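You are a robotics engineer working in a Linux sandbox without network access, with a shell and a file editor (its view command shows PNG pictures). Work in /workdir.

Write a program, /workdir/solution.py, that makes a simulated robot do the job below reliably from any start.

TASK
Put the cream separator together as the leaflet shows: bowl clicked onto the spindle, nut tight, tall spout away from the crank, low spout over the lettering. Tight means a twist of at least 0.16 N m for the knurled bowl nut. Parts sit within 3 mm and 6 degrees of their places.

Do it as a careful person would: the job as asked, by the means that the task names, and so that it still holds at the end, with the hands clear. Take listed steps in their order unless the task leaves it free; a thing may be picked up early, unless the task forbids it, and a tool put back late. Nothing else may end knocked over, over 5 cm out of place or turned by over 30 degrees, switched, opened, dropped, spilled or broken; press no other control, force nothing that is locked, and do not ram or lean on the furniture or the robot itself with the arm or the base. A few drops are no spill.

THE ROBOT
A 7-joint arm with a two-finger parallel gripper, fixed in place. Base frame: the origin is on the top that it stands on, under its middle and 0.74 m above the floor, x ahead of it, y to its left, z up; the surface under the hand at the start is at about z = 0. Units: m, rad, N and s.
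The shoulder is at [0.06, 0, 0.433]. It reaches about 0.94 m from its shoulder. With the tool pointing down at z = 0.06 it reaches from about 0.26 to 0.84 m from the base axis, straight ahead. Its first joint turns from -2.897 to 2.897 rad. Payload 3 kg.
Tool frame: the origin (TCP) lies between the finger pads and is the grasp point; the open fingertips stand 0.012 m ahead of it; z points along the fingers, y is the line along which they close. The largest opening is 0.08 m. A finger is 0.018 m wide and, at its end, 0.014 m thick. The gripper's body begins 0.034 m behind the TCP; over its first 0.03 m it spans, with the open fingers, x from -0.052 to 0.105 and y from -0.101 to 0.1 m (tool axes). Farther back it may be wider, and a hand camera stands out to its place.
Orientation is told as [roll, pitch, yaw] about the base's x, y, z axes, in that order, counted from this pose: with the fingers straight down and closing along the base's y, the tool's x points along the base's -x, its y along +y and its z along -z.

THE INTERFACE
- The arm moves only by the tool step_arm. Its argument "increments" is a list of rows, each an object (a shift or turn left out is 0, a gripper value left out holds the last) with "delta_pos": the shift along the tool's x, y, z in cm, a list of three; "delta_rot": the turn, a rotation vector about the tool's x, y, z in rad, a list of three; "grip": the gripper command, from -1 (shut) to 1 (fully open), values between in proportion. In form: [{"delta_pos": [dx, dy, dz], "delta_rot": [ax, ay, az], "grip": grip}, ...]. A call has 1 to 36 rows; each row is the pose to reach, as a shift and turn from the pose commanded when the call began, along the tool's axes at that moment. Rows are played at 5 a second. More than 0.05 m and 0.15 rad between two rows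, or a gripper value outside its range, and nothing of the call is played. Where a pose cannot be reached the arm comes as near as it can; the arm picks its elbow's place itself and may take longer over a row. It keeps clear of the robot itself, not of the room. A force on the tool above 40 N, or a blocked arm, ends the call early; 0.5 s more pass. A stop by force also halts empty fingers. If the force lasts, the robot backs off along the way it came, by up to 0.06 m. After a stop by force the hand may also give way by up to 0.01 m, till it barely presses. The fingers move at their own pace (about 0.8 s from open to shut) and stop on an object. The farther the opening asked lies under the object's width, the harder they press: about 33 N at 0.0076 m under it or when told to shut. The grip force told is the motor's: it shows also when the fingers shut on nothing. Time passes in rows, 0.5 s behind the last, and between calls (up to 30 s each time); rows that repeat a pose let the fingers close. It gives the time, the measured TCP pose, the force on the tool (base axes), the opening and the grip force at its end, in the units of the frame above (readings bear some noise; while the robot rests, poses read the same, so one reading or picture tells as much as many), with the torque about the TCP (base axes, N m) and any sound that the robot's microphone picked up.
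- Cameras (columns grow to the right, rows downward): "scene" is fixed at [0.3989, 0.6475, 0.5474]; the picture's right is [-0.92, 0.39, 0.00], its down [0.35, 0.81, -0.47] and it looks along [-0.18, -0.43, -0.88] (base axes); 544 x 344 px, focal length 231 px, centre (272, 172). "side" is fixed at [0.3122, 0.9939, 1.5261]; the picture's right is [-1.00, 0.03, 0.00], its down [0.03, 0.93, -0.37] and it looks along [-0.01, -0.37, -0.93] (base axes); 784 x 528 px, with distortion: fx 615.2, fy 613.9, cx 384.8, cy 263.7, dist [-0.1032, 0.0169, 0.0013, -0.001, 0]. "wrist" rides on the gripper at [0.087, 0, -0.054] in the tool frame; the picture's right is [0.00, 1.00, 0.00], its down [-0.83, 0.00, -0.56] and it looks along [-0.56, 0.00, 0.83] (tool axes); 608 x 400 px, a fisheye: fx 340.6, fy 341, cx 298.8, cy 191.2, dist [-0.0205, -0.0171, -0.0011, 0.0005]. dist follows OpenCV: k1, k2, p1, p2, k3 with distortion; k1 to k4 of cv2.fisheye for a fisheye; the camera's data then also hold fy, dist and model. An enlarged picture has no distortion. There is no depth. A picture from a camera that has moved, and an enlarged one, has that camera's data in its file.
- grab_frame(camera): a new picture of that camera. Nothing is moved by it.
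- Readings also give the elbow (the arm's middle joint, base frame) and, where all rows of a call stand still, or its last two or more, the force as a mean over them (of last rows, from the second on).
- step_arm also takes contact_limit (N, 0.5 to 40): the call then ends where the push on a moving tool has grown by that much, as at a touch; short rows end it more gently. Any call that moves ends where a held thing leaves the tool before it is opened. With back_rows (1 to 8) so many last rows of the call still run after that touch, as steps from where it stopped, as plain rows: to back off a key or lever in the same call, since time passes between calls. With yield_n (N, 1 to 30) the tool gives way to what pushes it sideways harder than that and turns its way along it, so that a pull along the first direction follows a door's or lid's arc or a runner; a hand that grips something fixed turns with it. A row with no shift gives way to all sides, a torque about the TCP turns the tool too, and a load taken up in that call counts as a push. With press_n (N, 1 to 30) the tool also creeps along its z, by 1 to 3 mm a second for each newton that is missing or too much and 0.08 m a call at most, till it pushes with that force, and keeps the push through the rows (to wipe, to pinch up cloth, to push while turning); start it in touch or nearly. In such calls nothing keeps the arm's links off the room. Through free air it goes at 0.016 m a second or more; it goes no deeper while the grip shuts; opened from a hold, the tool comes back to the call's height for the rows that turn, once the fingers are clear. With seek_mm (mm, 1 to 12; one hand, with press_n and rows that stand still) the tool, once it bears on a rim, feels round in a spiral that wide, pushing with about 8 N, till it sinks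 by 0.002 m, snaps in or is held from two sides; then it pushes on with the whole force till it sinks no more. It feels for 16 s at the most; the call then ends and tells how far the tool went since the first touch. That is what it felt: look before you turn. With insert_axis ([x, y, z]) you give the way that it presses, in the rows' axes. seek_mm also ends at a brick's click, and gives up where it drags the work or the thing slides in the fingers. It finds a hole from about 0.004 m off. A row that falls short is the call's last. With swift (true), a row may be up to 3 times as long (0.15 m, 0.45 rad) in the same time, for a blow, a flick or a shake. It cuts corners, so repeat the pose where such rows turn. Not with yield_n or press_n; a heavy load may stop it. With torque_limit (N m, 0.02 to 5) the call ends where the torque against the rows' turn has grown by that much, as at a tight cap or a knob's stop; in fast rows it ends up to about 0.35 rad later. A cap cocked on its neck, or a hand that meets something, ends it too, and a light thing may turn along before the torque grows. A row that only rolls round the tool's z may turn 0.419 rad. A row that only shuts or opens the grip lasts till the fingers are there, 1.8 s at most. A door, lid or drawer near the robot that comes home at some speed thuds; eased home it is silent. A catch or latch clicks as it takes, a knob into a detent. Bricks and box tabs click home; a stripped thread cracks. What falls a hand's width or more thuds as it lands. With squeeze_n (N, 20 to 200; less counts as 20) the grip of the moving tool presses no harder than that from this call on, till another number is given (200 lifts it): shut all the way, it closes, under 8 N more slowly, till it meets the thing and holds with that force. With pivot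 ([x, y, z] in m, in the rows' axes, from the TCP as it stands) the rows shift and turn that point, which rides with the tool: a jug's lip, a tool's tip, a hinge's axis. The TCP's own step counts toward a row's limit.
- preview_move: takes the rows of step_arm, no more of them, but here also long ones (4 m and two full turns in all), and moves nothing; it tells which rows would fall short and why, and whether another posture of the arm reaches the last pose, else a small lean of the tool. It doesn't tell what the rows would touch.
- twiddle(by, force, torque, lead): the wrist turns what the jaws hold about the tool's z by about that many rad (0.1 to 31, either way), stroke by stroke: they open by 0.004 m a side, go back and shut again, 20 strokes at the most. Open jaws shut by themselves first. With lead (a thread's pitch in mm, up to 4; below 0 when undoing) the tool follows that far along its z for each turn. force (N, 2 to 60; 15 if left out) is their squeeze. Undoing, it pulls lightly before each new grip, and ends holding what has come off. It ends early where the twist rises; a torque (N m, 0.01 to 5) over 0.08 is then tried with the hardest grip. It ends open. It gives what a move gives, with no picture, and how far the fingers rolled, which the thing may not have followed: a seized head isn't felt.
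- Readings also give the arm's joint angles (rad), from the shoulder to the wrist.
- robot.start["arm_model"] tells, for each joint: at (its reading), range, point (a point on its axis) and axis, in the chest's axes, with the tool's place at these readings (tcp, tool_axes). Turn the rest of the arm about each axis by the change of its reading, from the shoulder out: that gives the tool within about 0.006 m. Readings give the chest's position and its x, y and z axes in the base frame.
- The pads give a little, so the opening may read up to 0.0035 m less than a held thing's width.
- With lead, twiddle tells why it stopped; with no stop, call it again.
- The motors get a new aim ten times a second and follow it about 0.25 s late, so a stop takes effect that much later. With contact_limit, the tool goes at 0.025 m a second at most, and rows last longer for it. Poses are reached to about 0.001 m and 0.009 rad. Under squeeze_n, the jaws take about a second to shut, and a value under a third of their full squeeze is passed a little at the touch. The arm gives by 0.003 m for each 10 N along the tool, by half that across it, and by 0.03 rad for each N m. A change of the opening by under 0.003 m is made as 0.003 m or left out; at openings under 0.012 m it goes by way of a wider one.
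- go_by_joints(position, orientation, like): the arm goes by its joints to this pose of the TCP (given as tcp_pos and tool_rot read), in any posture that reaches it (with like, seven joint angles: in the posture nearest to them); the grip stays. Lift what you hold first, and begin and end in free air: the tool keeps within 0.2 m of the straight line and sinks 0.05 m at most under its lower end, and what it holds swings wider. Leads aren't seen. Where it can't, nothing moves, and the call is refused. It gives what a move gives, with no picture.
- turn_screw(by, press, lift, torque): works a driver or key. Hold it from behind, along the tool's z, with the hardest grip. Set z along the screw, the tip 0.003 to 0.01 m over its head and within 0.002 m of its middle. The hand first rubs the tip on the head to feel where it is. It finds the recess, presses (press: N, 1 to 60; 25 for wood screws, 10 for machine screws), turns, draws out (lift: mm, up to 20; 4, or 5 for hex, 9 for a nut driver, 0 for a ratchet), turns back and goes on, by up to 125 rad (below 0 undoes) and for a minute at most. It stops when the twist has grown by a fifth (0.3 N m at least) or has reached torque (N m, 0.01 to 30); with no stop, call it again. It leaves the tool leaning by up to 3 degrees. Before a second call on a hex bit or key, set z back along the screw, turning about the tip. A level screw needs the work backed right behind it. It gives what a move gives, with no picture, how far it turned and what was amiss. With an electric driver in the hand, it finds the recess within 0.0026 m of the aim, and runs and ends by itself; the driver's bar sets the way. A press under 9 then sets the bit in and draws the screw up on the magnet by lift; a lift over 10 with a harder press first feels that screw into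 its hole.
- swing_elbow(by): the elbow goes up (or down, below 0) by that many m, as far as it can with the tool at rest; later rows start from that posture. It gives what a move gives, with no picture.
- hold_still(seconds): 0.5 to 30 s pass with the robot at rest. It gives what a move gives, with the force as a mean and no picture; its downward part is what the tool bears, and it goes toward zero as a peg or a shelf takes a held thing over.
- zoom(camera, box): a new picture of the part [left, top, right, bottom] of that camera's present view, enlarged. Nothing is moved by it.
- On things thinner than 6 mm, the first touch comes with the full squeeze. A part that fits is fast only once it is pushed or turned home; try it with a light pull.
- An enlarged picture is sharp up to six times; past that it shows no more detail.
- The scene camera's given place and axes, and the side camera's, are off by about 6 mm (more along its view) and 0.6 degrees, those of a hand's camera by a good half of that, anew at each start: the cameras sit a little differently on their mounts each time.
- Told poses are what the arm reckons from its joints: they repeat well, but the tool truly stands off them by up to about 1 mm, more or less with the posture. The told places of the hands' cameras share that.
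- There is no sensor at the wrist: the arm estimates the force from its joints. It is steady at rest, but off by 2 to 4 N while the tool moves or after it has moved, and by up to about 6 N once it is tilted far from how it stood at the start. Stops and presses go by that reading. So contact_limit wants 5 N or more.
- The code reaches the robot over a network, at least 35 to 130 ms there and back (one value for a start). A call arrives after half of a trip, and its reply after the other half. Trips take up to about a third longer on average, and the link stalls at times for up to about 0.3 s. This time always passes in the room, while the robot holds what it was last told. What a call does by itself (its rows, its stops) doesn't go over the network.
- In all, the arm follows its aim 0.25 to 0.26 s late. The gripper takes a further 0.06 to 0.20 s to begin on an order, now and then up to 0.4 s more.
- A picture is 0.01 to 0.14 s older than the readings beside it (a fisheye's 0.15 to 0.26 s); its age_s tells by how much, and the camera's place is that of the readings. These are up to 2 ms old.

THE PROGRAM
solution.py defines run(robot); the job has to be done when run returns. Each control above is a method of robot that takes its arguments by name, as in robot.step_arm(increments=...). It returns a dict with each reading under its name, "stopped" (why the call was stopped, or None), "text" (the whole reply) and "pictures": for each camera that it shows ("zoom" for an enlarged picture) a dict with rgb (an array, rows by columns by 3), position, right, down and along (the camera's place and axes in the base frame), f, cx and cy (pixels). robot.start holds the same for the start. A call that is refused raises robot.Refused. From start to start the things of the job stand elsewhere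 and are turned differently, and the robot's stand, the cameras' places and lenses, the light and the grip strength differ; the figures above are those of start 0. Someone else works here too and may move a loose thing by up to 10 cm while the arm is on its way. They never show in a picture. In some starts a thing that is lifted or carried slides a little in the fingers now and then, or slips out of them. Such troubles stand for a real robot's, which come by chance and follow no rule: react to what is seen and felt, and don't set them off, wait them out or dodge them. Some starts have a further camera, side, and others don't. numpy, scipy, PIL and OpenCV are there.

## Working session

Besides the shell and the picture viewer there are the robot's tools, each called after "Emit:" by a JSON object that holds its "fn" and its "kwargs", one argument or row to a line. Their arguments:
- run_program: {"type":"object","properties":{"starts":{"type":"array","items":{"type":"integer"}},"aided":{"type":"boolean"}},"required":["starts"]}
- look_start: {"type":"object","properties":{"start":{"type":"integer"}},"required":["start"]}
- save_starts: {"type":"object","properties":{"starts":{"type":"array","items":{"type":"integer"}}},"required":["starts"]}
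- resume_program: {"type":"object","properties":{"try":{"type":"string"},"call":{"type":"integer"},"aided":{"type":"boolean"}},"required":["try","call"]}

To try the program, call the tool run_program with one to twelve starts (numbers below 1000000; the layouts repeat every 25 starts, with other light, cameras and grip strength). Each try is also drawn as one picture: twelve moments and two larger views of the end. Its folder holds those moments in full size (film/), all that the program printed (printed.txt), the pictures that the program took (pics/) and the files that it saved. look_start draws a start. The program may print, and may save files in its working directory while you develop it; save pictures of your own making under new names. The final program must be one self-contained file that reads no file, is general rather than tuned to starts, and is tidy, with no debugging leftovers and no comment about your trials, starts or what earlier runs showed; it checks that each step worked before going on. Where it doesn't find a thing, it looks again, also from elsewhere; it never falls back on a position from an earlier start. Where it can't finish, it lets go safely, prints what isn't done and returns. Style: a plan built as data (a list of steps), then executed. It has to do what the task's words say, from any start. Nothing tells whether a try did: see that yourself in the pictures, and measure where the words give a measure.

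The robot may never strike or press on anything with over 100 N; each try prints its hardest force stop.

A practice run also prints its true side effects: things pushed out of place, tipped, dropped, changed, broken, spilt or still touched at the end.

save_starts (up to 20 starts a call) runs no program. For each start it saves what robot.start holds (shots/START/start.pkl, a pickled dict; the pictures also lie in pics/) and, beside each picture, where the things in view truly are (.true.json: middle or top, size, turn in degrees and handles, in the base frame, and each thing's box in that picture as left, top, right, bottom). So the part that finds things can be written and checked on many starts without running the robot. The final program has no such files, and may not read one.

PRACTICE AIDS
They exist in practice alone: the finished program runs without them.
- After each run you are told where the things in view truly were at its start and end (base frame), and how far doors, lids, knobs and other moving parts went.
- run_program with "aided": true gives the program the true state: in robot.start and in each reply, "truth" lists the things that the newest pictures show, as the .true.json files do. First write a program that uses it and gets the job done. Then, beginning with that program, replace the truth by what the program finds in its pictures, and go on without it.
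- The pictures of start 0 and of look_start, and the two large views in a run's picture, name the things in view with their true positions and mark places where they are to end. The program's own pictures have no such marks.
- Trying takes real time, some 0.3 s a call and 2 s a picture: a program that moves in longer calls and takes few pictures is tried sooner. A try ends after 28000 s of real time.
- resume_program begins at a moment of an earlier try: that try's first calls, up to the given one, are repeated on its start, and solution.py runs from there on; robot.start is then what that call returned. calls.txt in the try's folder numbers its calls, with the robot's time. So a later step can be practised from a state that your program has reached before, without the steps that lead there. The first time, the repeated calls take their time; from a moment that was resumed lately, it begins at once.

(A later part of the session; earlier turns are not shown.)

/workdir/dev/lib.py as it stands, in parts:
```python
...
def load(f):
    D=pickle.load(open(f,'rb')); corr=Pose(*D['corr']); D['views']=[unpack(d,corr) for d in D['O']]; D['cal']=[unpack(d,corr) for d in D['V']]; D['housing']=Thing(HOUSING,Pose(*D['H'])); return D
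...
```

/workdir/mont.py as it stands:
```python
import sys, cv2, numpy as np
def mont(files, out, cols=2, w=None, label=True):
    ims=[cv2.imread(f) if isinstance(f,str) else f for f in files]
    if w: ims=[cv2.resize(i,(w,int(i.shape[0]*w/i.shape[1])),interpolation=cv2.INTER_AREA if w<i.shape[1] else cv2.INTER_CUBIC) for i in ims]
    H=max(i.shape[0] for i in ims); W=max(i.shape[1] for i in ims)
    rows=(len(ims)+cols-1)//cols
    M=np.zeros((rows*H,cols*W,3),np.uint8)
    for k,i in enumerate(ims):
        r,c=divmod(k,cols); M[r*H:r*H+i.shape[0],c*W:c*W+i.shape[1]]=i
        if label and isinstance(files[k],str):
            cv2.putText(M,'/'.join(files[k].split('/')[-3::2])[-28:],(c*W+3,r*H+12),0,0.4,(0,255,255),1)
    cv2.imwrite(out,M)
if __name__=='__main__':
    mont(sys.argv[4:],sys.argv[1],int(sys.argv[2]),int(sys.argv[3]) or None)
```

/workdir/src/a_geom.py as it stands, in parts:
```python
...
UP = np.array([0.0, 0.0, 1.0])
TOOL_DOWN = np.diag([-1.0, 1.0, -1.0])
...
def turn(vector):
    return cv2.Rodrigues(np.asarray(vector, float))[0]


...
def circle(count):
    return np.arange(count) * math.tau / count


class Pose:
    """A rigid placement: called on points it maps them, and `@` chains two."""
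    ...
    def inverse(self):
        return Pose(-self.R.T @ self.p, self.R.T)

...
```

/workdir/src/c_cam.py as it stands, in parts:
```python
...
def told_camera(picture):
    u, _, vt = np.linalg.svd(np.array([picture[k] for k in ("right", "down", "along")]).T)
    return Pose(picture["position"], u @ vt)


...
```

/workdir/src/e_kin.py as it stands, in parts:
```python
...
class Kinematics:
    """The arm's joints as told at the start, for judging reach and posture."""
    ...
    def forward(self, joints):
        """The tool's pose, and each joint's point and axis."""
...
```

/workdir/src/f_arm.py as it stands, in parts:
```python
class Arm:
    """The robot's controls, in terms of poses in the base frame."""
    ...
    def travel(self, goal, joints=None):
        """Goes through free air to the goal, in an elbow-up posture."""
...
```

Emit:
{"fn": "run_program", "kwargs": {
  "starts": [4,5,2],
  "aided": true
}}

```text
start 4: the program ran to its end; ended at 778 s after 364 calls; force stops 2, the hardest at 40 N; side effects: none; picture: runs/016_start4/film.png
truly, at the start (base frame, m): copper distributor middle [0.22, -0.643, 0.022], turned -106.0 degrees; skimming disc middle [0.343, -0.501, 0.022], turned -44.0 degrees; skimming disc middle [0.41, -0.417, 0.022], turned 45.0 degrees; skimming disc middle [0.518, -0.376, 0.022], turned -50.0 degrees; skimming disc middle [0.577, -0.256, 0.022], turned 62.0 degrees; skimming disc middle [0.377, -0.056, 0.022], turned 13.0 degrees; skimming disc middle [0.664, -0.21, 0.022], turned -177.0 degrees; brass top disc middle [0.283, -0.544, 0.023], turned 45.0 degrees; bowl hood middle [0.238, -0.244, 0.064], turned 145.0 degrees; tall milk spout middle [0.102, -0.391, 0.054], turned -145.0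 degrees; low cream spout middle [0.208, -0.476, 0.031], turned -135.0 degrees; float chamber middle [0.535, -0.083, 0.03], turned 127.0 degrees; copper float middle [0.83, -0.047, 0.023], turned -50.0 degrees; milk tank middle [0.677, 0.04, 0.044], turned 76.0 degrees; tank stopper middle [0.484, -0.004, 0.05], turned 45.0 degrees; bowl bottom middle [0.311, -0.361, 0.073], turned 45.0 degrees
truly, at the end (base frame, m): copper distributor middle [0.399, -0.216, 0.124], turned -69.0 degrees; skimming disc middle [0.399, -0.216, 0.154], turned -6.0 degrees; skimming disc middle [0.399, -0.216, 0.144], turned 60.0 degrees; skimming disc middle [0.399, -0.216, 0.174], turned -32.0 degrees; skimming disc middle [0.399, -0.216, 0.184], turned 64.0 degrees; skimming disc middle [0.399, -0.216, 0.164], turned 158.0 degrees; brass top disc middle [0.399, -0.216, 0.194], turned 69.0 degrees; bowl hood middle [0.399, -0.216, 0.166], turned 108.0 degrees; tall milk spout middle [0.378, -0.237, 0.172], turned -136.0 degrees; low cream spout middle [0.42, -0.237, 0.229], turned -44.0 degrees; float chamber middle [0.399, -0.217, 0.262], turned 56.0 degrees; copper float middle [0.398, -0.216, 0.265], turned -122.0 degrees; milk tank middle [0.399, -0.217, 0.307], turned 33.0 degrees; tank stopper middle [0.399, -0.217, 0.324], turned -3.0 degrees; bowl bottom middle [0.399, -0.216, 0.169], turned 75.0 degrees; knurled bowl nut middle [0.399, -0.216, 0.228], turned 57.0 degrees
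 F[0.1 2.0 0.3] g28.1/0 
    #361 step3  t775.6 p[-1.3 1.1 402.1] e[-0.0 -0.3 0.4]r8 F[0.7 1.7 -1.4] g28.1/0 
    #362 step1  t776.8 p[-1.3 1.1 401.9] e[-0.0 -0.3 0.2]r0 F[1.0 1.8 -1.1] g70.3/0 
  seat STOPPER [0.3 -1.6 273.2] tilt 0.5 yaw -67 s0.76 err [1.8 -0.8 -3.3] true tilt 0 off [0.9 0.0 -1.3]
    #364 step3  t778.3 p[-0.8 1.4 501.8] e[0.2 0.3 0.1]r1 F[1.0 1.7 -0.5] g70.3/0 
------------------------------------------------------------------------------------------------------------------------------------------------------------------------------------------------------------------------------------------------------------------------------------------------------------------------------------------------------------------------------------------------------------------------------------------------------------------------------------------------------------------------------------------------------------------------------------------------------------------------------------------------------------------------------------------------------------------------------------------------------------------------------------------------------------------------------------------------------------------------------------------------------------------------------------------------------------------------------------------------------------------------------------------------------------------------------------------------------------------------------------------------------------------------------------------------------------------------------------------------------------------------------------------------------------------------------------------------------------------------------------------------------------------------------------------------------------------------------------------------------------------------------------------------------------------------------------------------------------------------------------------------------------------------------------------------------------------------------------------------------------------------------------------------------------------------------------------------------------------------------------------------------------------------------------------------------------------------------------------------------------------------------------------------------------------------------------------------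------------------------------------------------------------------------------------done real 2133s

start 5: the program ran to its end; ended at 970 s after 492 calls; force stops 1, the hardest at 40 N; side effects: none; picture: runs/016_start5/film.png
truly, at the start (base frame, m): copper distributor middle [0.64, 0.034, 0.018], turned 162.0 degrees; skimming disc middle [0.552, 0.276, 0.022], turned 135.0 degrees; skimming disc middle [0.496, 0.346, 0.022], turned 102.0 degrees; skimming disc middle [0.424, 0.403, 0.022], turned 135.0 degrees; skimming disc middle [0.395, 0.492, 0.022], turned 76.0 degrees; skimming disc middle [0.297, 0.53, 0.022], turned 135.0 degrees; skimming disc middle [0.262, 0.63, 0.022], turned 149.0 degrees; brass top disc middle [0.615, 0.212, 0.023], turned 135.0 degrees; bowl hood middle [0.275, 0.173, 0.064], turned 142.0 degrees; tall milk spout middle [0.498, -0.011, 0.054], turned 116.0 degrees; low cream spout middle [0.547, 0.138, 0.031], turned -45.0 degrees; float chamber middle [0.138, 0.474, 0.03], turned -41.0 degrees; copper float middle [0.053, 0.773, 0.013], turned -55.0 degrees; milk tank middle [0.005, 0.569, 0.044], turned 122.0 degrees; tank stopper middle [0.055, 0.363, 0.04], turned 177.0 degrees; bowl bottom middle [0.431, 0.24, 0.073], turned 135.0 degrees
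truly, at the end (base frame, m): copper distributor middle [0.287, 0.328, 0.124], turned -157.0 degrees; skimming disc middle [0.286, 0.328, 0.144], turned 174.0 degrees; skimming disc middle [0.286, 0.329, 0.174], turned 127.0 degrees; skimming disc middle [0.286, 0.328, 0.154], turned 174.0 degrees; skimming disc middle [0.286, 0.328, 0.184], turned 86.0 degrees; skimming disc middle [0.286, 0.328, 0.164], turned 126.0 degrees; skimming disc middle [0.286, 0.328, 0.134], turned 114.0 degrees; brass top disc middle [0.286, 0.328, 0.194], turned -160.0 degrees; bowl hood middle [0.287, 0.328, 0.166], turned 173.0 degrees; tall milk spout middle [0.267, 0.349, 0.172], turned 136.0 degrees; low cream spout middle [0.309, 0.349, 0.229], turned 43.0 degrees; float chamber middle [0.288, 0.33, 0.262], turned -61.0 degrees; copper float middle [0.287, 0.33, 0.265], turned -76.0 degrees; milk tank middle [0.288, 0.33, 0.307], turned 83.0 degrees; tank stopper middle [0.288, 0.329, 0.324], turned 142.0 degrees; bowl bottom middle [0.287, 0.329, 0.169], turned 167.0 degrees
9] g27.8/0 
    #489 step3  t967.4 p[-0.9 -1.4 401.0] e[-0.5 -0.5 -0.1]r0 F[-0.8 -1.6 -0.4] g27.8/0 
    #490 step1  t968.5 p[-0.9 -1.5 400.8] e[-0.4 -0.4 -0.3]r0 F[-0.8 -1.7 -0.5] g70.1/0 
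  seat STOPPER [-0.3 -2.2 273.5] tilt 0.4 yaw -65 s0.76 err [-0.7 1.4 0.6] true tilt 0 off [0.6 -0.5 -1.0]
    #492 step3  t970.1 p[-0.5 -1.3 501.3] e[-0.8 -0.3 0.2]r3 F[-0.7 -0.7 0.4] g70.1/0 
------------------------------------------------------------------------------------------------------------------------------------------------------------------------------------------------------------------------------------------------------------------------------------------------------------------------------------------------------------------------------------------------------------------------------------------------------------------------------------------------------------------------------------------------------------------------------------------------------------------------------------------------------------------------------------------------------------------------------------------------------------------------------------------------------------------------------------------------------------------------------------------------------------------------------------------------------------------------------------------------------------------------------------------------------------------------------------------------------------------------------------------------------------------------------------------------------------------------------------------------------------------------------------------------------------------------------------------------------------------------------------------------------------------------------------------------------------------------------------------------------------------------------------------------------------------------------------------------------------------------------------------------------------------------------------------------------------------------------------------------------------------------------------------------------------------------------------------------------------------------------------------------------------------------------------------------------------------------------------------------------------------------------------------------------------------------------------------------------------------------------------------------------------------------------------done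 real 2516s

start 2: the program ran to its end; ended at 842 s after 387 calls; force stops 3, the hardest at 40 N; side effects: none; picture: runs/016_start2/film.png
truly, at the start (base frame, m): copper distributor middle [0.706, 0.071, 0.012], turned 165.0 degrees; skimming disc middle [0.551, 0.276, 0.022], turned 135.0 degrees; skimming disc middle [0.524, 0.371, 0.022], turned 41.0 degrees; skimming disc middle [0.433, 0.429, 0.022], turned -16.0 degrees; skimming disc middle [0.344, 0.465, 0.022], turned -52.0 degrees; skimming disc middle [0.297, 0.53, 0.022], turned 135.0 degrees; skimming disc middle [0.233, 0.594, 0.022], turned 135.0 degrees; brass top disc middle [0.615, 0.212, 0.023], turned 135.0 degrees; bowl hood middle [0.362, 0.129, 0.064], turned -83.0 degrees; tall milk spout middle [0.423, -0.029, 0.048], turned -91.0 degrees; low cream spout middle [0.547, 0.138, 0.031], turned -45.0 degrees; float chamber middle [0.162, 0.421, 0.03], turned -168.0 degrees; copper float middle [0.001, 0.717, 0.013], turned 166.0 degrees; milk tank middle [0.027, 0.534, 0.044], turned 41.0 degrees; tank stopper middle [0.078, 0.361, 0.016], turned -46.0 degrees; bowl bottom middle [0.431, 0.24, 0.073], turned 135.0 degrees
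truly, at the end (base frame, m): copper distributor middle [0.287, 0.329, 0.124], turned -157.0 degrees; skimming disc middle [0.287, 0.328, 0.164], turned 160.0 degrees; skimming disc middle [0.287, 0.328, 0.174], turned 71.0 degrees; skimming disc middle [0.287, 0.328, 0.134], turned 1.0 degrees; skimming disc middle [0.287, 0.328, 0.154], turned -47.0 degrees; skimming disc middle [0.287, 0.328, 0.184], turned 126.0 degrees; skimming disc middle [0.287, 0.328, 0.144], turned 113.0 degrees; brass top disc middle [0.287, 0.328, 0.194], turned -132.0 degrees; bowl hood middle [0.287, 0.328, 0.166], turned -68.0 degrees; tall milk spout middle [0.305, 0.305, 0.172], turned -53.0 degrees; low cream spout middle [0.313, 0.344, 0.229], turned 33.0 degrees; float chamber middle [0.162, 0.421, 0.03], turned -168.0 degrees; copper float middle [0.001, 0.717, 0.013], turned 166.0 degrees; milk tank middle [0.028, 0.534, 0.044], turned 41.0 degrees; tank stopper middle [0.08, 0.365, 0.017], turned -49.0 degrees; bowl bottom middle [0.287, 0.328, 0.169], turned 166.0 degrees
 _run(robot)
                                                                           ~~~~^^^^^^^
  File "solution.py", line 1494, in run
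    job.fit_part(step)
    ~~~~~~~~~~~~^^^^^^
  File "solution.py", line 1576, in _fit_part
    return _fp(self, step)
  File "solution.py", line 1485, in fit_part
    raise Trouble("it would not go on")
<run_path>.Trouble: it would not go on

------------------------------------------------------------------------------------------------------------------------------------------------------------------------------------------------------------------------------------------------------------------------------------------------------------------------------------------------------------------------------------------------------------------------------------------------------------------------------------------------------------------------------------------------------------------------------------------------------------------------------------------------------------------------------------------------------------------------------------------------------------------------------------------------------------------------------------------------------------------------------------------------------------------------------------------------------------------------------------------------------------------------------------------------------------------------------------------------------------------------------------------------------------------------------------------------------------------------------------------------------------------------------------------------------------------------------------------------------------------------------------------------------------------------------------------------------------------------------------------------------------------------------------------------------------------------------------------------------------------------------------------------------------------------------------------------------------------------------------------------------------------------------------------------------------------------------------------------------------------------------------------------------------------------------------------------------------------------------------------------------------------------------------------------------------------------------------------------------------------------------------------------------------------------------------done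 real 2276s
```

```bash
cd /workdir && ls runs | tail -4 && cat > dev/brief.sh <<'E'
#!/bin/bash
# brief.sh RUN... : troubles, force stops and odd things per run
for r in "$@"; do echo "#### $r"; awk '/^== /{step=$0; next} /^[a-z][a-z0-9 ]*: /||/Trouble|Error|Refused/||/exceed|blocked|heard|fell short|left the/{ if(step!=""){print step; step=""} print substr($0,1,230)}' runs/$r/printed.txt | uniq -c | sed 's/^ *1 //'; done
E
chmod +x dev/brief.sh; grep -h "stopped" runs/016_start*/printed.txt | sed 's/.*stopped/stopped/; s/row [0-9]*/row/' | cut -c1-120 | sort | uniq -c; dev/brief.sh 016_start4 016_start5 016_start2
```

```text
015_start4
016_start2
016_start4
016_start5
     15 stopped in row: the arm was blocked
     13 stopped in row: the arm was blocked (hand on something outside)
      6 stopped in row: the force on the tool passed its limit at 40 N (the readings are from after the stop)
     90 stopped in row: touch
      3 stopped: the twist at the wrist rose to the torque asked for
#### 016_start4
== 0 bowl bottom after call 36 real 148s
    #51 step1 {'contact_limit': 25} t115.3 p[0.3 1.6 188.6] e[0.0 0.0 0.0]r0 F[-2.9 4.3 -2.2] g15.8/41 heard: snap stopped in row 1: touch
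== 1 distributor after call 55 real 238s
distributor: it does not go down
== 6 disc 5 after call 147 real 663s
      2 disc 5: it does not go down
== 9 hood after call 214 real 879s
hood: it does not go down
#### 016_start5
== 0 bowl bottom after call 30 real 129s
    #44 step1 {'contact_limit': 15} t99.1 p[-0.9 0.0 188.1] e[0.0 0.0 0.0]r0 F[0.1 -3.3 -5.1] g16.0/36 heard: snap stopped in row 1: touch
== 1 distributor after call 48 real 210s
      5 distributor: it does not go down
== 2 disc 1 after call 104 real 465s
      3 disc 1: it does not go down
== 3 disc 2 after call 143 real 658s
      4 disc 2: it does not go down
== 11 tall spout after call 335 real 1962s
      2 tall spout: the fingers met something on the way down
tall spout: things are not where they were
== 16 stopper after call 453 real 2369s
stopper: things are not where they were
#### 016_start2
== 0 bowl bottom after call 32 real 155s
    #45 step1 {'contact_limit': 15} t102.1 p[-0.8 -0.3 187.4] e[0.0 0.0 0.0]r0 F[1.0 -2.5 -3.8] g15.9/41 heard: snap stopped in row 1: touch
== 13 float chamber after call 256 real 1706s
    #261 step2 {'contact_limit': 6} t641.2 p[153.2 20.2 74.7] e[0.0 0.0 0.0]r0 F[1.2 -0.5 -0.6] g74.4/0 the wrist leant on something, up to 29 N stopped in row 1: the arm was blocked
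float chamber: the fingers met something on the way down
    #271 step2  t658.1 p[154.9 19.3 74.3] e[0.0 0.0 0.0]r0 F[0.0 -5.2 -6.7] g74.1/0 the wrist leant on something, up to 86 N stopped in row 2: the arm was blocked
    #272 step2 {'contact_limit': 6} t659.0 p[155.1 19.2 74.5] e[0.0 0.0 0.0]r0 F[-0.8 -0.5 0.3] g74.1/0 the wrist leant on something, up to 68 N stopped in row 1: the arm was blocked
float chamber: the fingers met something on the way down
    #282 step2  t675.7 p[158.3 25.8 82.9] e[0.0 0.0 0.0]r0 F[1.5 -1.2 0.2] g74.1/0 the wrist leant on something, up to 68 N hardest press of base, trunk or arm so far: 42 N stopped in row 2: the arm was blocked (hand on something 
    #283 step2 {'contact_limit': 6} t677.1 p[157.6 23.7 71.7] e[0.0 0.0 0.0]r0 F[-0.5 -1.2 -0.8] g74.1/0 the wrist leant on something, up to 18 N hardest press of base, trunk or arm so far: 42 N stopped in row 1: the arm was block
    #284 step2 {'contact_limit': 6} t678.9 p[163.6 26.7 80.8] e[0.0 0.0 0.0]r0 F[-1.1 -0.3 -1.8] g74.1/0 the wrist leant on something, up to 51 N hardest press of base, trunk or arm so far: 42 N stopped in row 1: the arm was block
float chamber: the fingers met something on the way down
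    #294 step2  t695.4 p[158.0 23.8 83.5] e[0.0 0.0 0.0]r0 F[1.7 -0.3 -2.0] g74.1/0 the wrist leant on something, up to 306 N hardest press of base, trunk or arm so far: 42 N stopped in row 2: the arm was blocked
    #295 step2 {'contact_limit': 6} t696.8 p[157.5 22.9 71.9] e[0.0 0.0 0.0]r0 F[1.7 0.9 -1.6] g74.1/0 the wrist leant on something, up to 27 N hardest press of base, trunk or arm so far: 42 N stopped in row 1: the arm was blocked
    #296 step2 {'contact_limit': 6} t697.7 p[157.8 22.7 71.8] e[0.0 0.0 0.0]r0 F[0.6 0.3 -0.5] g74.1/0 the wrist leant on something, up to 31 N hardest press of base, trunk or arm so far: 42 N stopped in row 1: the arm was blocked
float chamber: the fingers met something on the way down
    #305 step2  t712.5 p[154.3 22.9 59.7] e[0.0 0.0 0.0]r0 F[-0.4 -0.4 -0.1] g74.1/0 the wrist leant on something, up to 44 N hardest press of base, trunk or arm so far: 42 N stopped in row 2: the arm was blocked (hand on somethin
    #306 step1 {'contact_limit': 6} t713.5 p[156.1 23.2 57.4] e[0.0 0.0 0.0]r0 F[-0.5 -0.9 -0.1] g74.1/0 the wrist leant on something, up to 18 N hardest press of base, trunk or arm so far: 42 N stopped in row 1: the arm was block
    #307 step1 {'contact_limit': 6} t714.4 p[156.4 23.2 57.0] e[0.0 0.0 0.0]r0 F[-0.7 -0.3 0.4] g74.1/0 the wrist leant on something, up to 24 N hardest press of base, trunk or arm so far: 42 N stopped in row 1: the arm was blocke
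float chamber: the fingers met something on the way down
    #316 step2  t729.9 p[159.5 22.7 83.8] e[0.0 0.0 0.0]r0 F[1.2 1.1 -0.9] g74.1/0 the wrist leant on something, up to 77 N hardest press of base, trunk or arm so far: 42 N stopped in row 2: the arm was blocked
    #317 step2 {'contact_limit': 6} t731.3 p[158.1 22.4 71.7] e[0.0 0.0 0.0]r0 F[1.6 -0.2 -0.1] g74.1/0 the wrist leant on something, up to 37 N hardest press of base, trunk or arm so far: 42 N stopped in row 1: the arm was blocke
    #318 step1 {'contact_limit': 6} t732.3 p[159.5 21.2 71.6] e[0.0 0.0 0.0]r0 F[1.9 -1.7 0.2] g74.1/0 the wrist leant on something, up to 41 N hardest press of base, trunk or arm so far: 42 N stopped in row 1: the arm was blocked
float chamber: the fingers met something on the way down
    #328 step2 {'contact_limit': 6} t748.1 p[152.8 21.0 74.0] e[0.0 0.0 0.0]r0 F[0.1 -0.3 -1.3] g74.1/0 the wrist leant on something, up to 32 N hardest press of base, trunk or arm so far: 42 N stopped in row 1: the arm was blocke
float chamber: the fingers met something on the way down
    #338 step2  t764.9 p[159.8 22.6 84.7] e[0.0 0.0 0.0]r0 F[0.9 0.1 -0.6] g74.1/0 the wrist leant on something, up to 28 N hardest press of base, trunk or arm so far: 42 N stopped in row 2: the arm was blocked (hand on something 
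    #339 step2 {'contact_limit': 6} t766.3 p[159.0 22.6 72.7] e[0.0 0.0 0.0]r0 F[-0.4 -0.6 0.4] g74.1/0 the wrist leant on something, up to 36 N hardest press of base, trunk or arm so far: 42 N stopped in row 1: the arm was blocke
    #340 step2 {'contact_limit': 6} t767.2 p[159.5 22.1 72.8] e[0.0 0.0 0.0]r0 F[0.3 -1.4 -0.5] g74.1/0 the wrist leant on something, up to 19 N hardest press of base, trunk or arm so far: 42 N stopped in row 1: the arm was blocke
float chamber: the fingers met something on the way down
    #349 step2  t783.1 p[154.4 20.2 74.4] e[0.0 0.0 0.0]r0 F[-1.0 -0.3 -0.2] g74.1/0 the wrist leant on something, up to 263 N hardest press of base, trunk or arm so far: 42 N stopped in row 2: the arm was blocked (hand on somethi
    #350 step2 {'contact_limit': 6} t783.9 p[155.1 20.3 74.3] e[0.0 0.0 0.0]r0 F[-1.4 0.9 0.0] g74.1/0 the wrist leant on something, up to 25 N hardest press of base, trunk or arm so far: 42 N stopped in row 1: the arm was blocked
float chamber: the fingers met something on the way down
    #360 step2  t800.9 p[159.3 21.9 85.0] e[0.0 0.0 0.0]r0 F[-0.9 0.7 0.2] g74.1/0 the wrist leant on something, up to 64 N hardest press of base, trunk or arm so far: 42 N stopped in row 2: the arm was blocked
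    #361 step2 {'contact_limit': 6} t802.4 p[158.5 20.7 72.7] e[0.0 0.0 0.0]r0 F[-0.2 0.1 0.0] g74.1/0 the wrist leant on something, up to 15 N hardest press of base, trunk or arm so far: 42 N stopped in row 1: the arm was blocked
    #362 step2 {'contact_limit': 6} t803.3 p[158.7 20.5 72.6] e[0.0 0.0 0.0]r0 F[0.0 0.9 -0.3] g74.1/0 the wrist leant on something, up to 39 N hardest press of base, trunk or arm so far: 42 N stopped in row 1: the arm was blocked
float chamber: the fingers met something on the way down
    #371 step2  t817.6 p[154.3 24.3 56.1] e[0.0 0.0 0.0]r0 F[1.1 0.1 0.8] g74.1/0 the wrist leant on something, up to 29 N hardest press of base, trunk or arm so far: 42 N stopped in row 2: the arm was blocked (hand on something o
    #372 step1 {'contact_limit': 6} t818.6 p[154.9 23.4 56.0] e[0.0 0.0 0.0]r0 F[1.7 -1.4 -0.3] g74.1/0 the wrist leant on something, up to 29 N hardest press of base, trunk or arm so far: 42 N stopped in row 1: the arm was blocke
float chamber: the fingers met something on the way down
    #381 step2  t834.1 p[153.7 21.3 71.9] e[0.0 0.0 0.0]r0 F[1.1 0.2 -0.8] g74.1/0 the wrist leant on something, up to 63 N hardest press of base, trunk or arm so far: 42 N stopped in row 2: the arm was blocked
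    #382 step1 {'contact_limit': 6} t835.0 p[153.5 21.0 71.5] e[0.0 0.0 0.0]r0 F[1.7 1.8 -0.6] g74.1/0 the wrist leant on something, up to 76 N hardest press of base, trunk or arm so far: 42 N stopped in row 1: the arm was blocked
float chamber: the fingers met something on the way down
    raise Trouble("it would not go on")
<run_path>.Trouble: it would not go on
```

View /workdir/runs/016_start2/film.png

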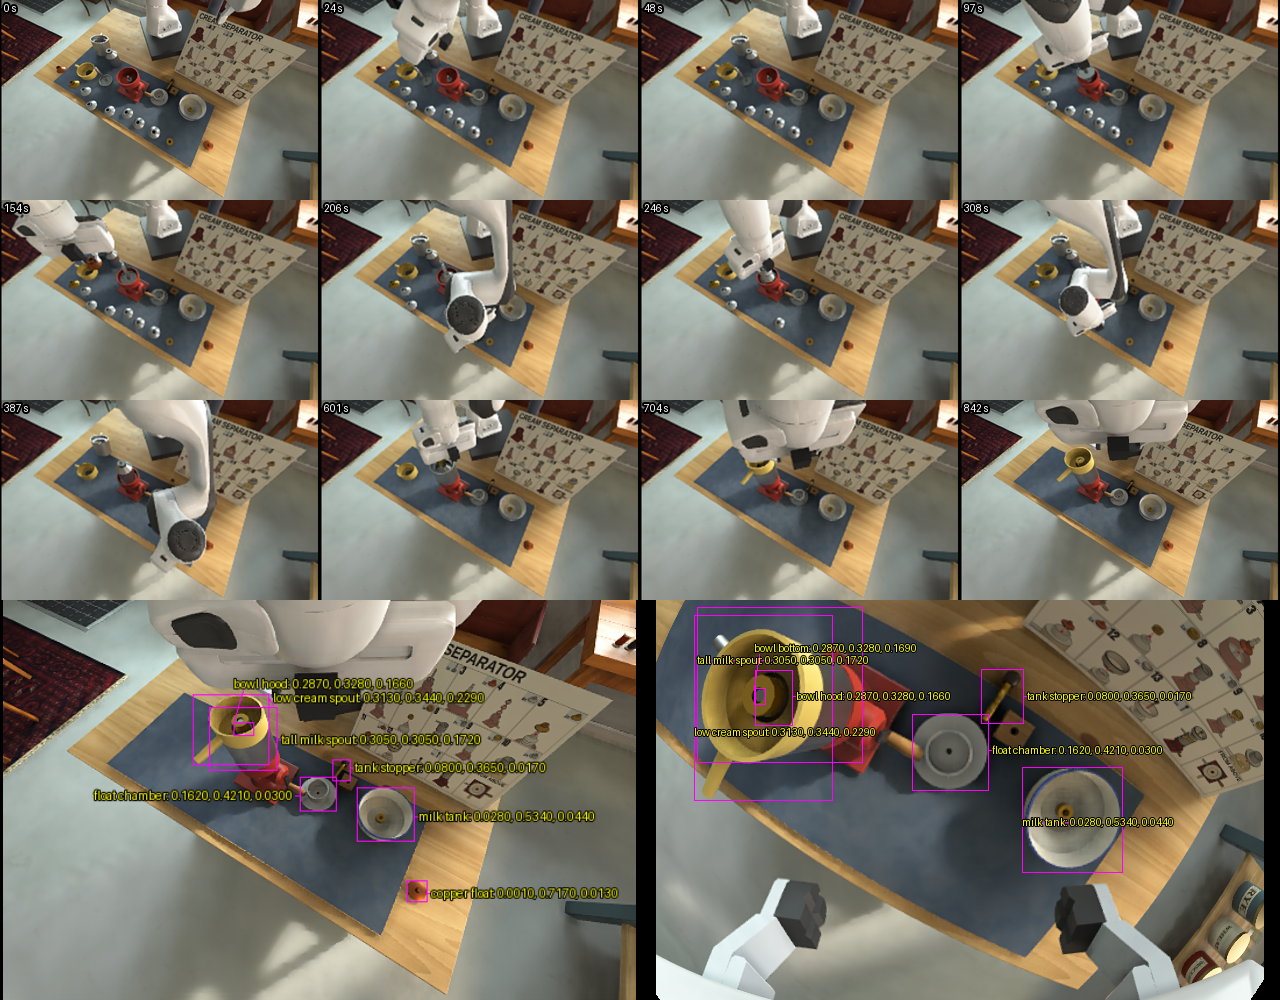

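```bash
cd /workdir && grep "find_housing" runs/016_start*/printed.txt; awk '/^== 13 /{p=1} p' runs/016_start2/printed.txt | head -9 | cut -c1-220; awk '/^== 11 /{p=1} /^== 12 /{p=0} p' runs/016_start5/printed.txt | grep -v '^    #' | cut -c1-200; grep -A22 -m1 "survey" runs/016_start5/printed.txt | grep SPOUT
```

```text
runs/016_start2/printed.txt:  find_housing (57.7s): [0.285 0.329 0.01 ] 2.359 corr [4.4 -0.4 -3.3] [5.7 3.6 -4.3]
runs/016_start4/printed.txt:  find_housing (68.9s): [ 0.4   -0.217  0.008] 0.781 corr [2.3 -0.4 2.0] [9.9 -7.7 7.4]
runs/016_start5/printed.txt:  find_housing (43.9s): [0.286 0.329 0.011] 2.359 corr [-3.8 3.6 -1.2] [-5.7 0.7 -9.4]
== 13 float chamber after call 256 real 1706s
  grasp (0.3s): cost 0.9 lean 0 tool tilt 0
    #257 step1  t633.5 p[12.4 -45.5 290.5] e[0.2 -0.4 0.2]r0 F[0.1 -0.4 -0.7] g74.4/0 
    #258 step18  t638.7 p[154.0 23.6 84.3] e[-0.6 -0.3 0.3]r3 F[0.4 -0.8 -0.6] g74.4/0 
  inspect@259: CHAMBER [153.2 22.1 -0.3] tilt 0.4 yaw 58 s0.85 err [-0.9 0.2 -0.8] true tilt 0 moved [1.0 0.6 -0.3]
    #260 step2  t640.2 p[152.9 20.3 74.7] e[0.0 0.0 0.0]r0 F[1.2 -0.6 -1.5] g74.4/0 the wrist leant on something, up to 28 N stopped in row 2: the force on the tool passed its limit at 40 N (the readings are from after t
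    #261 step2 {'contact_limit': 6} t641.2 p[153.2 20.2 74.7] e[0.0 0.0 0.0]r0 F[1.2 -0.5 -0.6] g74.4/0 the wrist leant on something, up to 29 N stopped in row 1: the arm was blocked
    #262 step1  t642.0 p[153.0 20.3 104.1] e[0.0 -0.2 -0.6]r0 F[0.7 -0.3 -0.4] g74.4/0 the wrist leant on something, up to 10 N
    #263 step1  t643.0 p[153.1 20.3 103.9] e[0.0 -0.1 -0.8]r0 F[0.4 -0.3 0.0] g80.1/0 
== 11 tall spout after call 335 real 1962s
  grasp (2.3s): cost 3.9 lean 0 tool tilt 1
  inspect@339: TALL_SPOUT [-416.9 101.1 0.7] tilt 0.3 yaw 165 s0.71 err [26.6 -50.6 1.4] true tilt 0 moved [-0.6 1.2 0.2]
  look_round (11.8s): TALL_SPOUT [-416.9 101.1 0.7] tilt 0.3 yaw 165 s0.71 err [27.6 -51.6 1.4] true tilt 0
tall spout: the fingers met something on the way down
  grasp (2.3s): cost 3.9 lean 0 tool tilt 0
  inspect@349: TALL_SPOUT [-416.2 100.7 0.8] tilt 0.3 yaw 165 s0.70 err [27.6 -50.8 1.4] true tilt 0 moved [-0.1 0.7 0.0]
  look_round (11.7s): TALL_SPOUT [-416.2 100.7 0.8] tilt 0.3 yaw 165 s0.70 err [27.6 -50.8 1.4] true tilt 0 | STOPPER [-324.5 74.8 0.0] tilt 0.0 yaw -128 s0.47 err [408.0 -315.8 11.1] true tilt 0
tall spout: the fingers met something on the way down
  grasp (2.3s): cost 3.9 lean 0 tool tilt 0
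  inspect@359: STOPPER [-343.6 67.9 1.1] tilt 6.1 yaw -134 s0.19 err [425.2 -320.4 11.9] true tilt 0 moved [17.2 -4.6 0.8]
  inspect@359: STOPPER [-348.3 83.3 12.6] tilt 18.7 yaw -133 s0.19 err [416.2 -326.1 21.6] true tilt 0 moved [8.2 -10.3 10.5]
  look_round (8.6s): LOW_SPOUT [-290.3 -47.9 0.0] tilt 0.0 yaw 179 s0.78 err [-1.4 -0.4 0.6] true tilt 0 | TALL_SPOUT [-416.2 100.7 0.8] tilt 0.3 yaw 165 s0.70 err [27.6 -50.8 1.4] true tilt 0
tall spout: things are not where they were
  grasp (2.3s): cost 3.9 lean 0 tool tilt 0
  inspect@366: TALL_SPOUT [-416.1 100.2 0.9] tilt 0.4 yaw 165 s0.70 err [27.7 -50.4 1.4] true tilt 0 moved [0.3 0.5 0.1]
  in_hand@372: TALL_SPOUT [-415.3 100.1 40.6] tilt 0.3 yaw 164 s0.71 err [30.7 -49.3 1.1] true tilt 1 moved [-0.1 0.7 0.3]
  in_hand@375: TALL_SPOUT [0.6 -1.7 246.5] tilt 0.2 yaw -180 s0.70 err [42.2 -38.9 1.9] true tilt 1 moved [-0.8 0.1 0.1]
  line_up@375: HOUSING [-0.7 2.1 0.5] tilt 0.5 yaw 0 s0.70 moved [-0.6 -1.6 0.5]
  base [0.5 -0.8 0.0] 0.7
  seat TALL_SPOUT [0.2 -0.1 118.7] tilt 0.3 yaw 180 s0.72 err [42.2 -39.2 1.3] true tilt 0 off [-0.2 0.1 0.4]
     LOW_SPOUT [-290.3 -47.9 0.0] tilt 0.0 yaw 179 s0.78 err [-1.4 -0.4 0.6] true tilt 0
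     TALL_SPOUT [-418.6 101.6 0.5] tilt 0.6 yaw 164 s0.79 err [26.9 -52.0 1.4] true tilt 0
```

```bash
cd /workdir && cat > tmp/t.py <<'E'
exec(open('dev/lib.py').read())
S=pickle.load(open('shots/0/start.pkl','rb')); K=Kinematics(S)
tool,P,A=K.forward(np.array(S['joint angles']))
for p,a in zip(P,A): print(p, a, 'tool:', tool.inverse(p)*1000, tool.R.T@a)
print(K.low,K.high)
E
python3 tmp/t.py; cat src/a_geom.py src/b_shapes.py src/c_cam.py src/e_kin.py src/f_arm.py > solution.py && cat >> solution.py <<'E'
import pickle
def run(robot):
    arm = Arm(robot); out = []
    for p, yaw in (([0.45, 0.1, 0.12], 0.0), ([0.1, 0.5, 0.1], 1.5), ([0.62, 0.3, 0.15], 1.9), ([0.3, 0.2, 0.2], 0.6)):
        arm.travel(Pose(np.array(p) + [0, 0, 0.1], turn(UP*yaw) @ TOOL_DOWN))
        pics = {c: robot.grab_frame(camera=c)['pictures'][c] for c in ('side', 'scene')}
        out.append((arm.reading['joint angles'], pics))
    pickle.dump((robot.start['arm_model'], out), open('arm.pkl', 'wb'))
    print('-'*2000)
E
```

```text
[0.06  0.    0.433] [0. 0. 1.] tool: [ 130.675 -462.004 -141.268] [-0.     0.001 -1.   ]
[0.06  0.    0.433] [-0.959  0.282  0.   ] tool: [ 130.675 -462.004 -141.268] [0.96  0.281 0.   ]
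[0.062 0.005 0.749] [0.005 0.016 1.   ] tool: [ 129.085 -456.481 -457.264] [-0.005  0.018 -1.   ]
[0.084 0.085 0.748] [-0.962  0.273  0.   ] tool: [ 106.704 -377.076 -455.709] [0.962 0.272 0.   ]
[0.167 0.377 0.499] [ 0.171  0.601 -0.781] tool: [  23.903  -84.599 -207.   ] [-0.17   0.6    0.782]
[0.167 0.377 0.499] [-0.962  0.273  0.   ] tool: [  23.903  -84.599 -207.   ] [0.962 0.272 0.   ]
[0.191 0.462 0.392] [-0.     0.001 -1.   ] tool: [  -0.    0. -100.] [ 0.    -0.001  1.   ]
[-2.862 -1.728 -2.862  0.105 -2.862 -0.576 -3.648] [2.862 1.728 2.862 3.037 2.862 3.124 2.077]
```

Emit:
{"fn": "run_program", "kwargs": {
  "starts": [0],
  "aided": true
}}

```text
start 0: the program ran to its end; ended at 13 s after 12 calls; force stops 0; side effects: none; picture: runs/017_start0/film.png
truly, at the start (base frame, m): copper distributor middle [0.72, 0.14, 0.012], turned 160.0 degrees; skimming disc middle [0.516, 0.311, 0.022], turned 135.0 degrees; skimming disc middle [0.369, 0.536, 0.021], turned -28.0 degrees; skimming disc middle [0.476, 0.429, 0.021], turned 114.0 degrees; skimming disc middle [0.226, 0.502, 0.022], turned 130.0 degrees; skimming disc middle [0.294, 0.591, 0.022], turned 112.0 degrees; skimming disc middle [0.199, 0.682, 0.022], turned 107.0 degrees; brass top disc middle [0.58, 0.247, 0.023], turned 135.0 degrees; bowl hood middle [0.315, 0.194, 0.064], turned 135.0 degrees; tall milk spout middle [0.446, 0.011, 0.054], turned -58.0 degrees; low cream spout middle [0.511, 0.173, 0.031], turned -45.0 degrees; float chamber middle [0.117, 0.548, 0.03], turned 135.0 degrees; copper float middle [0.01, 0.707, 0.023], turned 82.0 degrees; milk tank middle [-0.035, 0.58, 0.044], turned 135.0 degrees; tank stopper middle [0.069, 0.378, 0.017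], turned -46.0 degrees; bowl bottom middle [0.375, 0.308, 0.04], turned 149.0 degrees
truly, at the end (base frame, m): copper distributor middle [0.72, 0.14, 0.012], turned 160.0 degrees; skimming disc middle [0.516, 0.311, 0.022], turned 135.0 degrees; skimming disc middle [0.369, 0.536, 0.021], turned -28.0 degrees; skimming disc middle [0.476, 0.429, 0.021], turned 114.0 degrees; skimming disc middle [0.226, 0.502, 0.022], turned 130.0 degrees; skimming disc middle [0.294, 0.591, 0.022], turned 112.0 degrees; skimming disc middle [0.199, 0.682, 0.022], turned 107.0 degrees; brass top disc middle [0.58, 0.247, 0.023], turned 135.0 degrees; bowl hood middle [0.315, 0.194, 0.064], turned 135.0 degrees; tall milk spout middle [0.446, 0.011, 0.054], turned -58.0 degrees; low cream spout middle [0.511, 0.173, 0.031], turned -45.0 degrees; float chamber middle [0.117, 0.548, 0.03], turned 135.0 degrees; copper float middle [0.01, 0.707, 0.023], turned 82.0 degrees; milk tank middle [-0.035, 0.58, 0.044], turned 135.0 degrees; tank stopper middle [0.069, 0.378, 0.017], turned -46.0 degrees; bowl bottom middle [0.375, 0.308, 0.04], turned 149.0 degrees
--------------------------------------------------------------------------------------------------------------------------------------------------------------------------------------------------------------------------------------------------------------------------------------------------------------------------------------------------------------------------------------------------------------------------------------------------------------------------------------------------------------------------------------------------------------------------------------------------------------------------------------------------------------------------------------------------------------------------------------------------------------------------------------------------------------------------------------------------------------------------------------------------------------------------------------------------------------------------------------------------------------------------------------------------------------------------------------------------------------------------------------------------------------------------------------------------------------------------------------------------------------------------------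------------------------------------------------------------------------------------------------------------------------------------------------------------------------------------------------------------------------------------------------------------------------------------------------------------------------------------------------------------------------------------------------------------------------------------------------------------------------------------------------------------------------------------------------------------------------------------------------------------------------------------------------------------------------------------------------------------------------------------------------------------------------------------------------
```

```bash
cd /workdir && cat > tmp/t.py <<'E'
exec(open('dev/lib.py').read())
S=pickle.load(open('shots/0/start.pkl','rb')); K=Kinematics(S)
_,out=pickle.load(open('runs/017_start0/arm.pkl','rb'))
def proj(pic,P):
    C=told_camera(pic); q=C.inverse(P)
    Km=np.array([[pic['f'],0,pic['cx']],[0,pic.get('fy',pic['f']),pic['cy']],[0,0,1]])
    return cv2.projectPoints(q.reshape(-1,1,3),np.zeros(3),np.zeros(3),Km,np.array(pic.get('dist',[0]*5),float))[0].reshape(-1,2)
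fs=[]
for k,(j,pics) in enumerate(out):
    tool,P,A=K.forward(np.array(j))
    for c in ('side','scene'):
        pic=pics[c]; 
        if c=='scene' and k not in (0,): continue
        Z=3; im=cv2.resize(pic['rgb'][...,::-1],None,fx=Z,fy=Z,interpolation=cv2.INTER_CUBIC).copy()
        def dots(Q,col,r=2):
            for u in proj(pic,Q): cv2.circle(im,(int(u[0]*Z+Z/2),int(u[1]*Z+Z/2)),r,col,-1)
        dots(P[5]+np.outer(np.arange(0,0.151,0.025),A[5]),(0,0,255),3); dots(P[5]-np.outer(np.arange(0.025,0.151,0.025),A[5]),(255,0,0),3)
        dots(P[5]-np.outer(np.arange(0.025,0.38,0.025),A[4]),(0,200,0)); dots(tool(np.outer(-np.arange(0,0.31,0.025),UP)),(255,0,255))
        u=(proj(pic,P[5][None])[0]*Z).astype(int); h=330
        im=cv2.copyMakeBorder(im,h,h,h,h,cv2.BORDER_CONSTANT)[max(u[1],0):max(u[1],0)+2*h,max(u[0],0):max(u[0],0)+2*h]
        cv2.imwrite(f'tmp/a{k}{c}.png',im); fs.append(f'tmp/a{k}{c}.png')
print(' '.join(fs))
E
python3 mont.py tmp/m.jpg 3 560 $(python3 tmp/t.py) runs/016_start2/film/10_*.png
```

```text
(no output)
```

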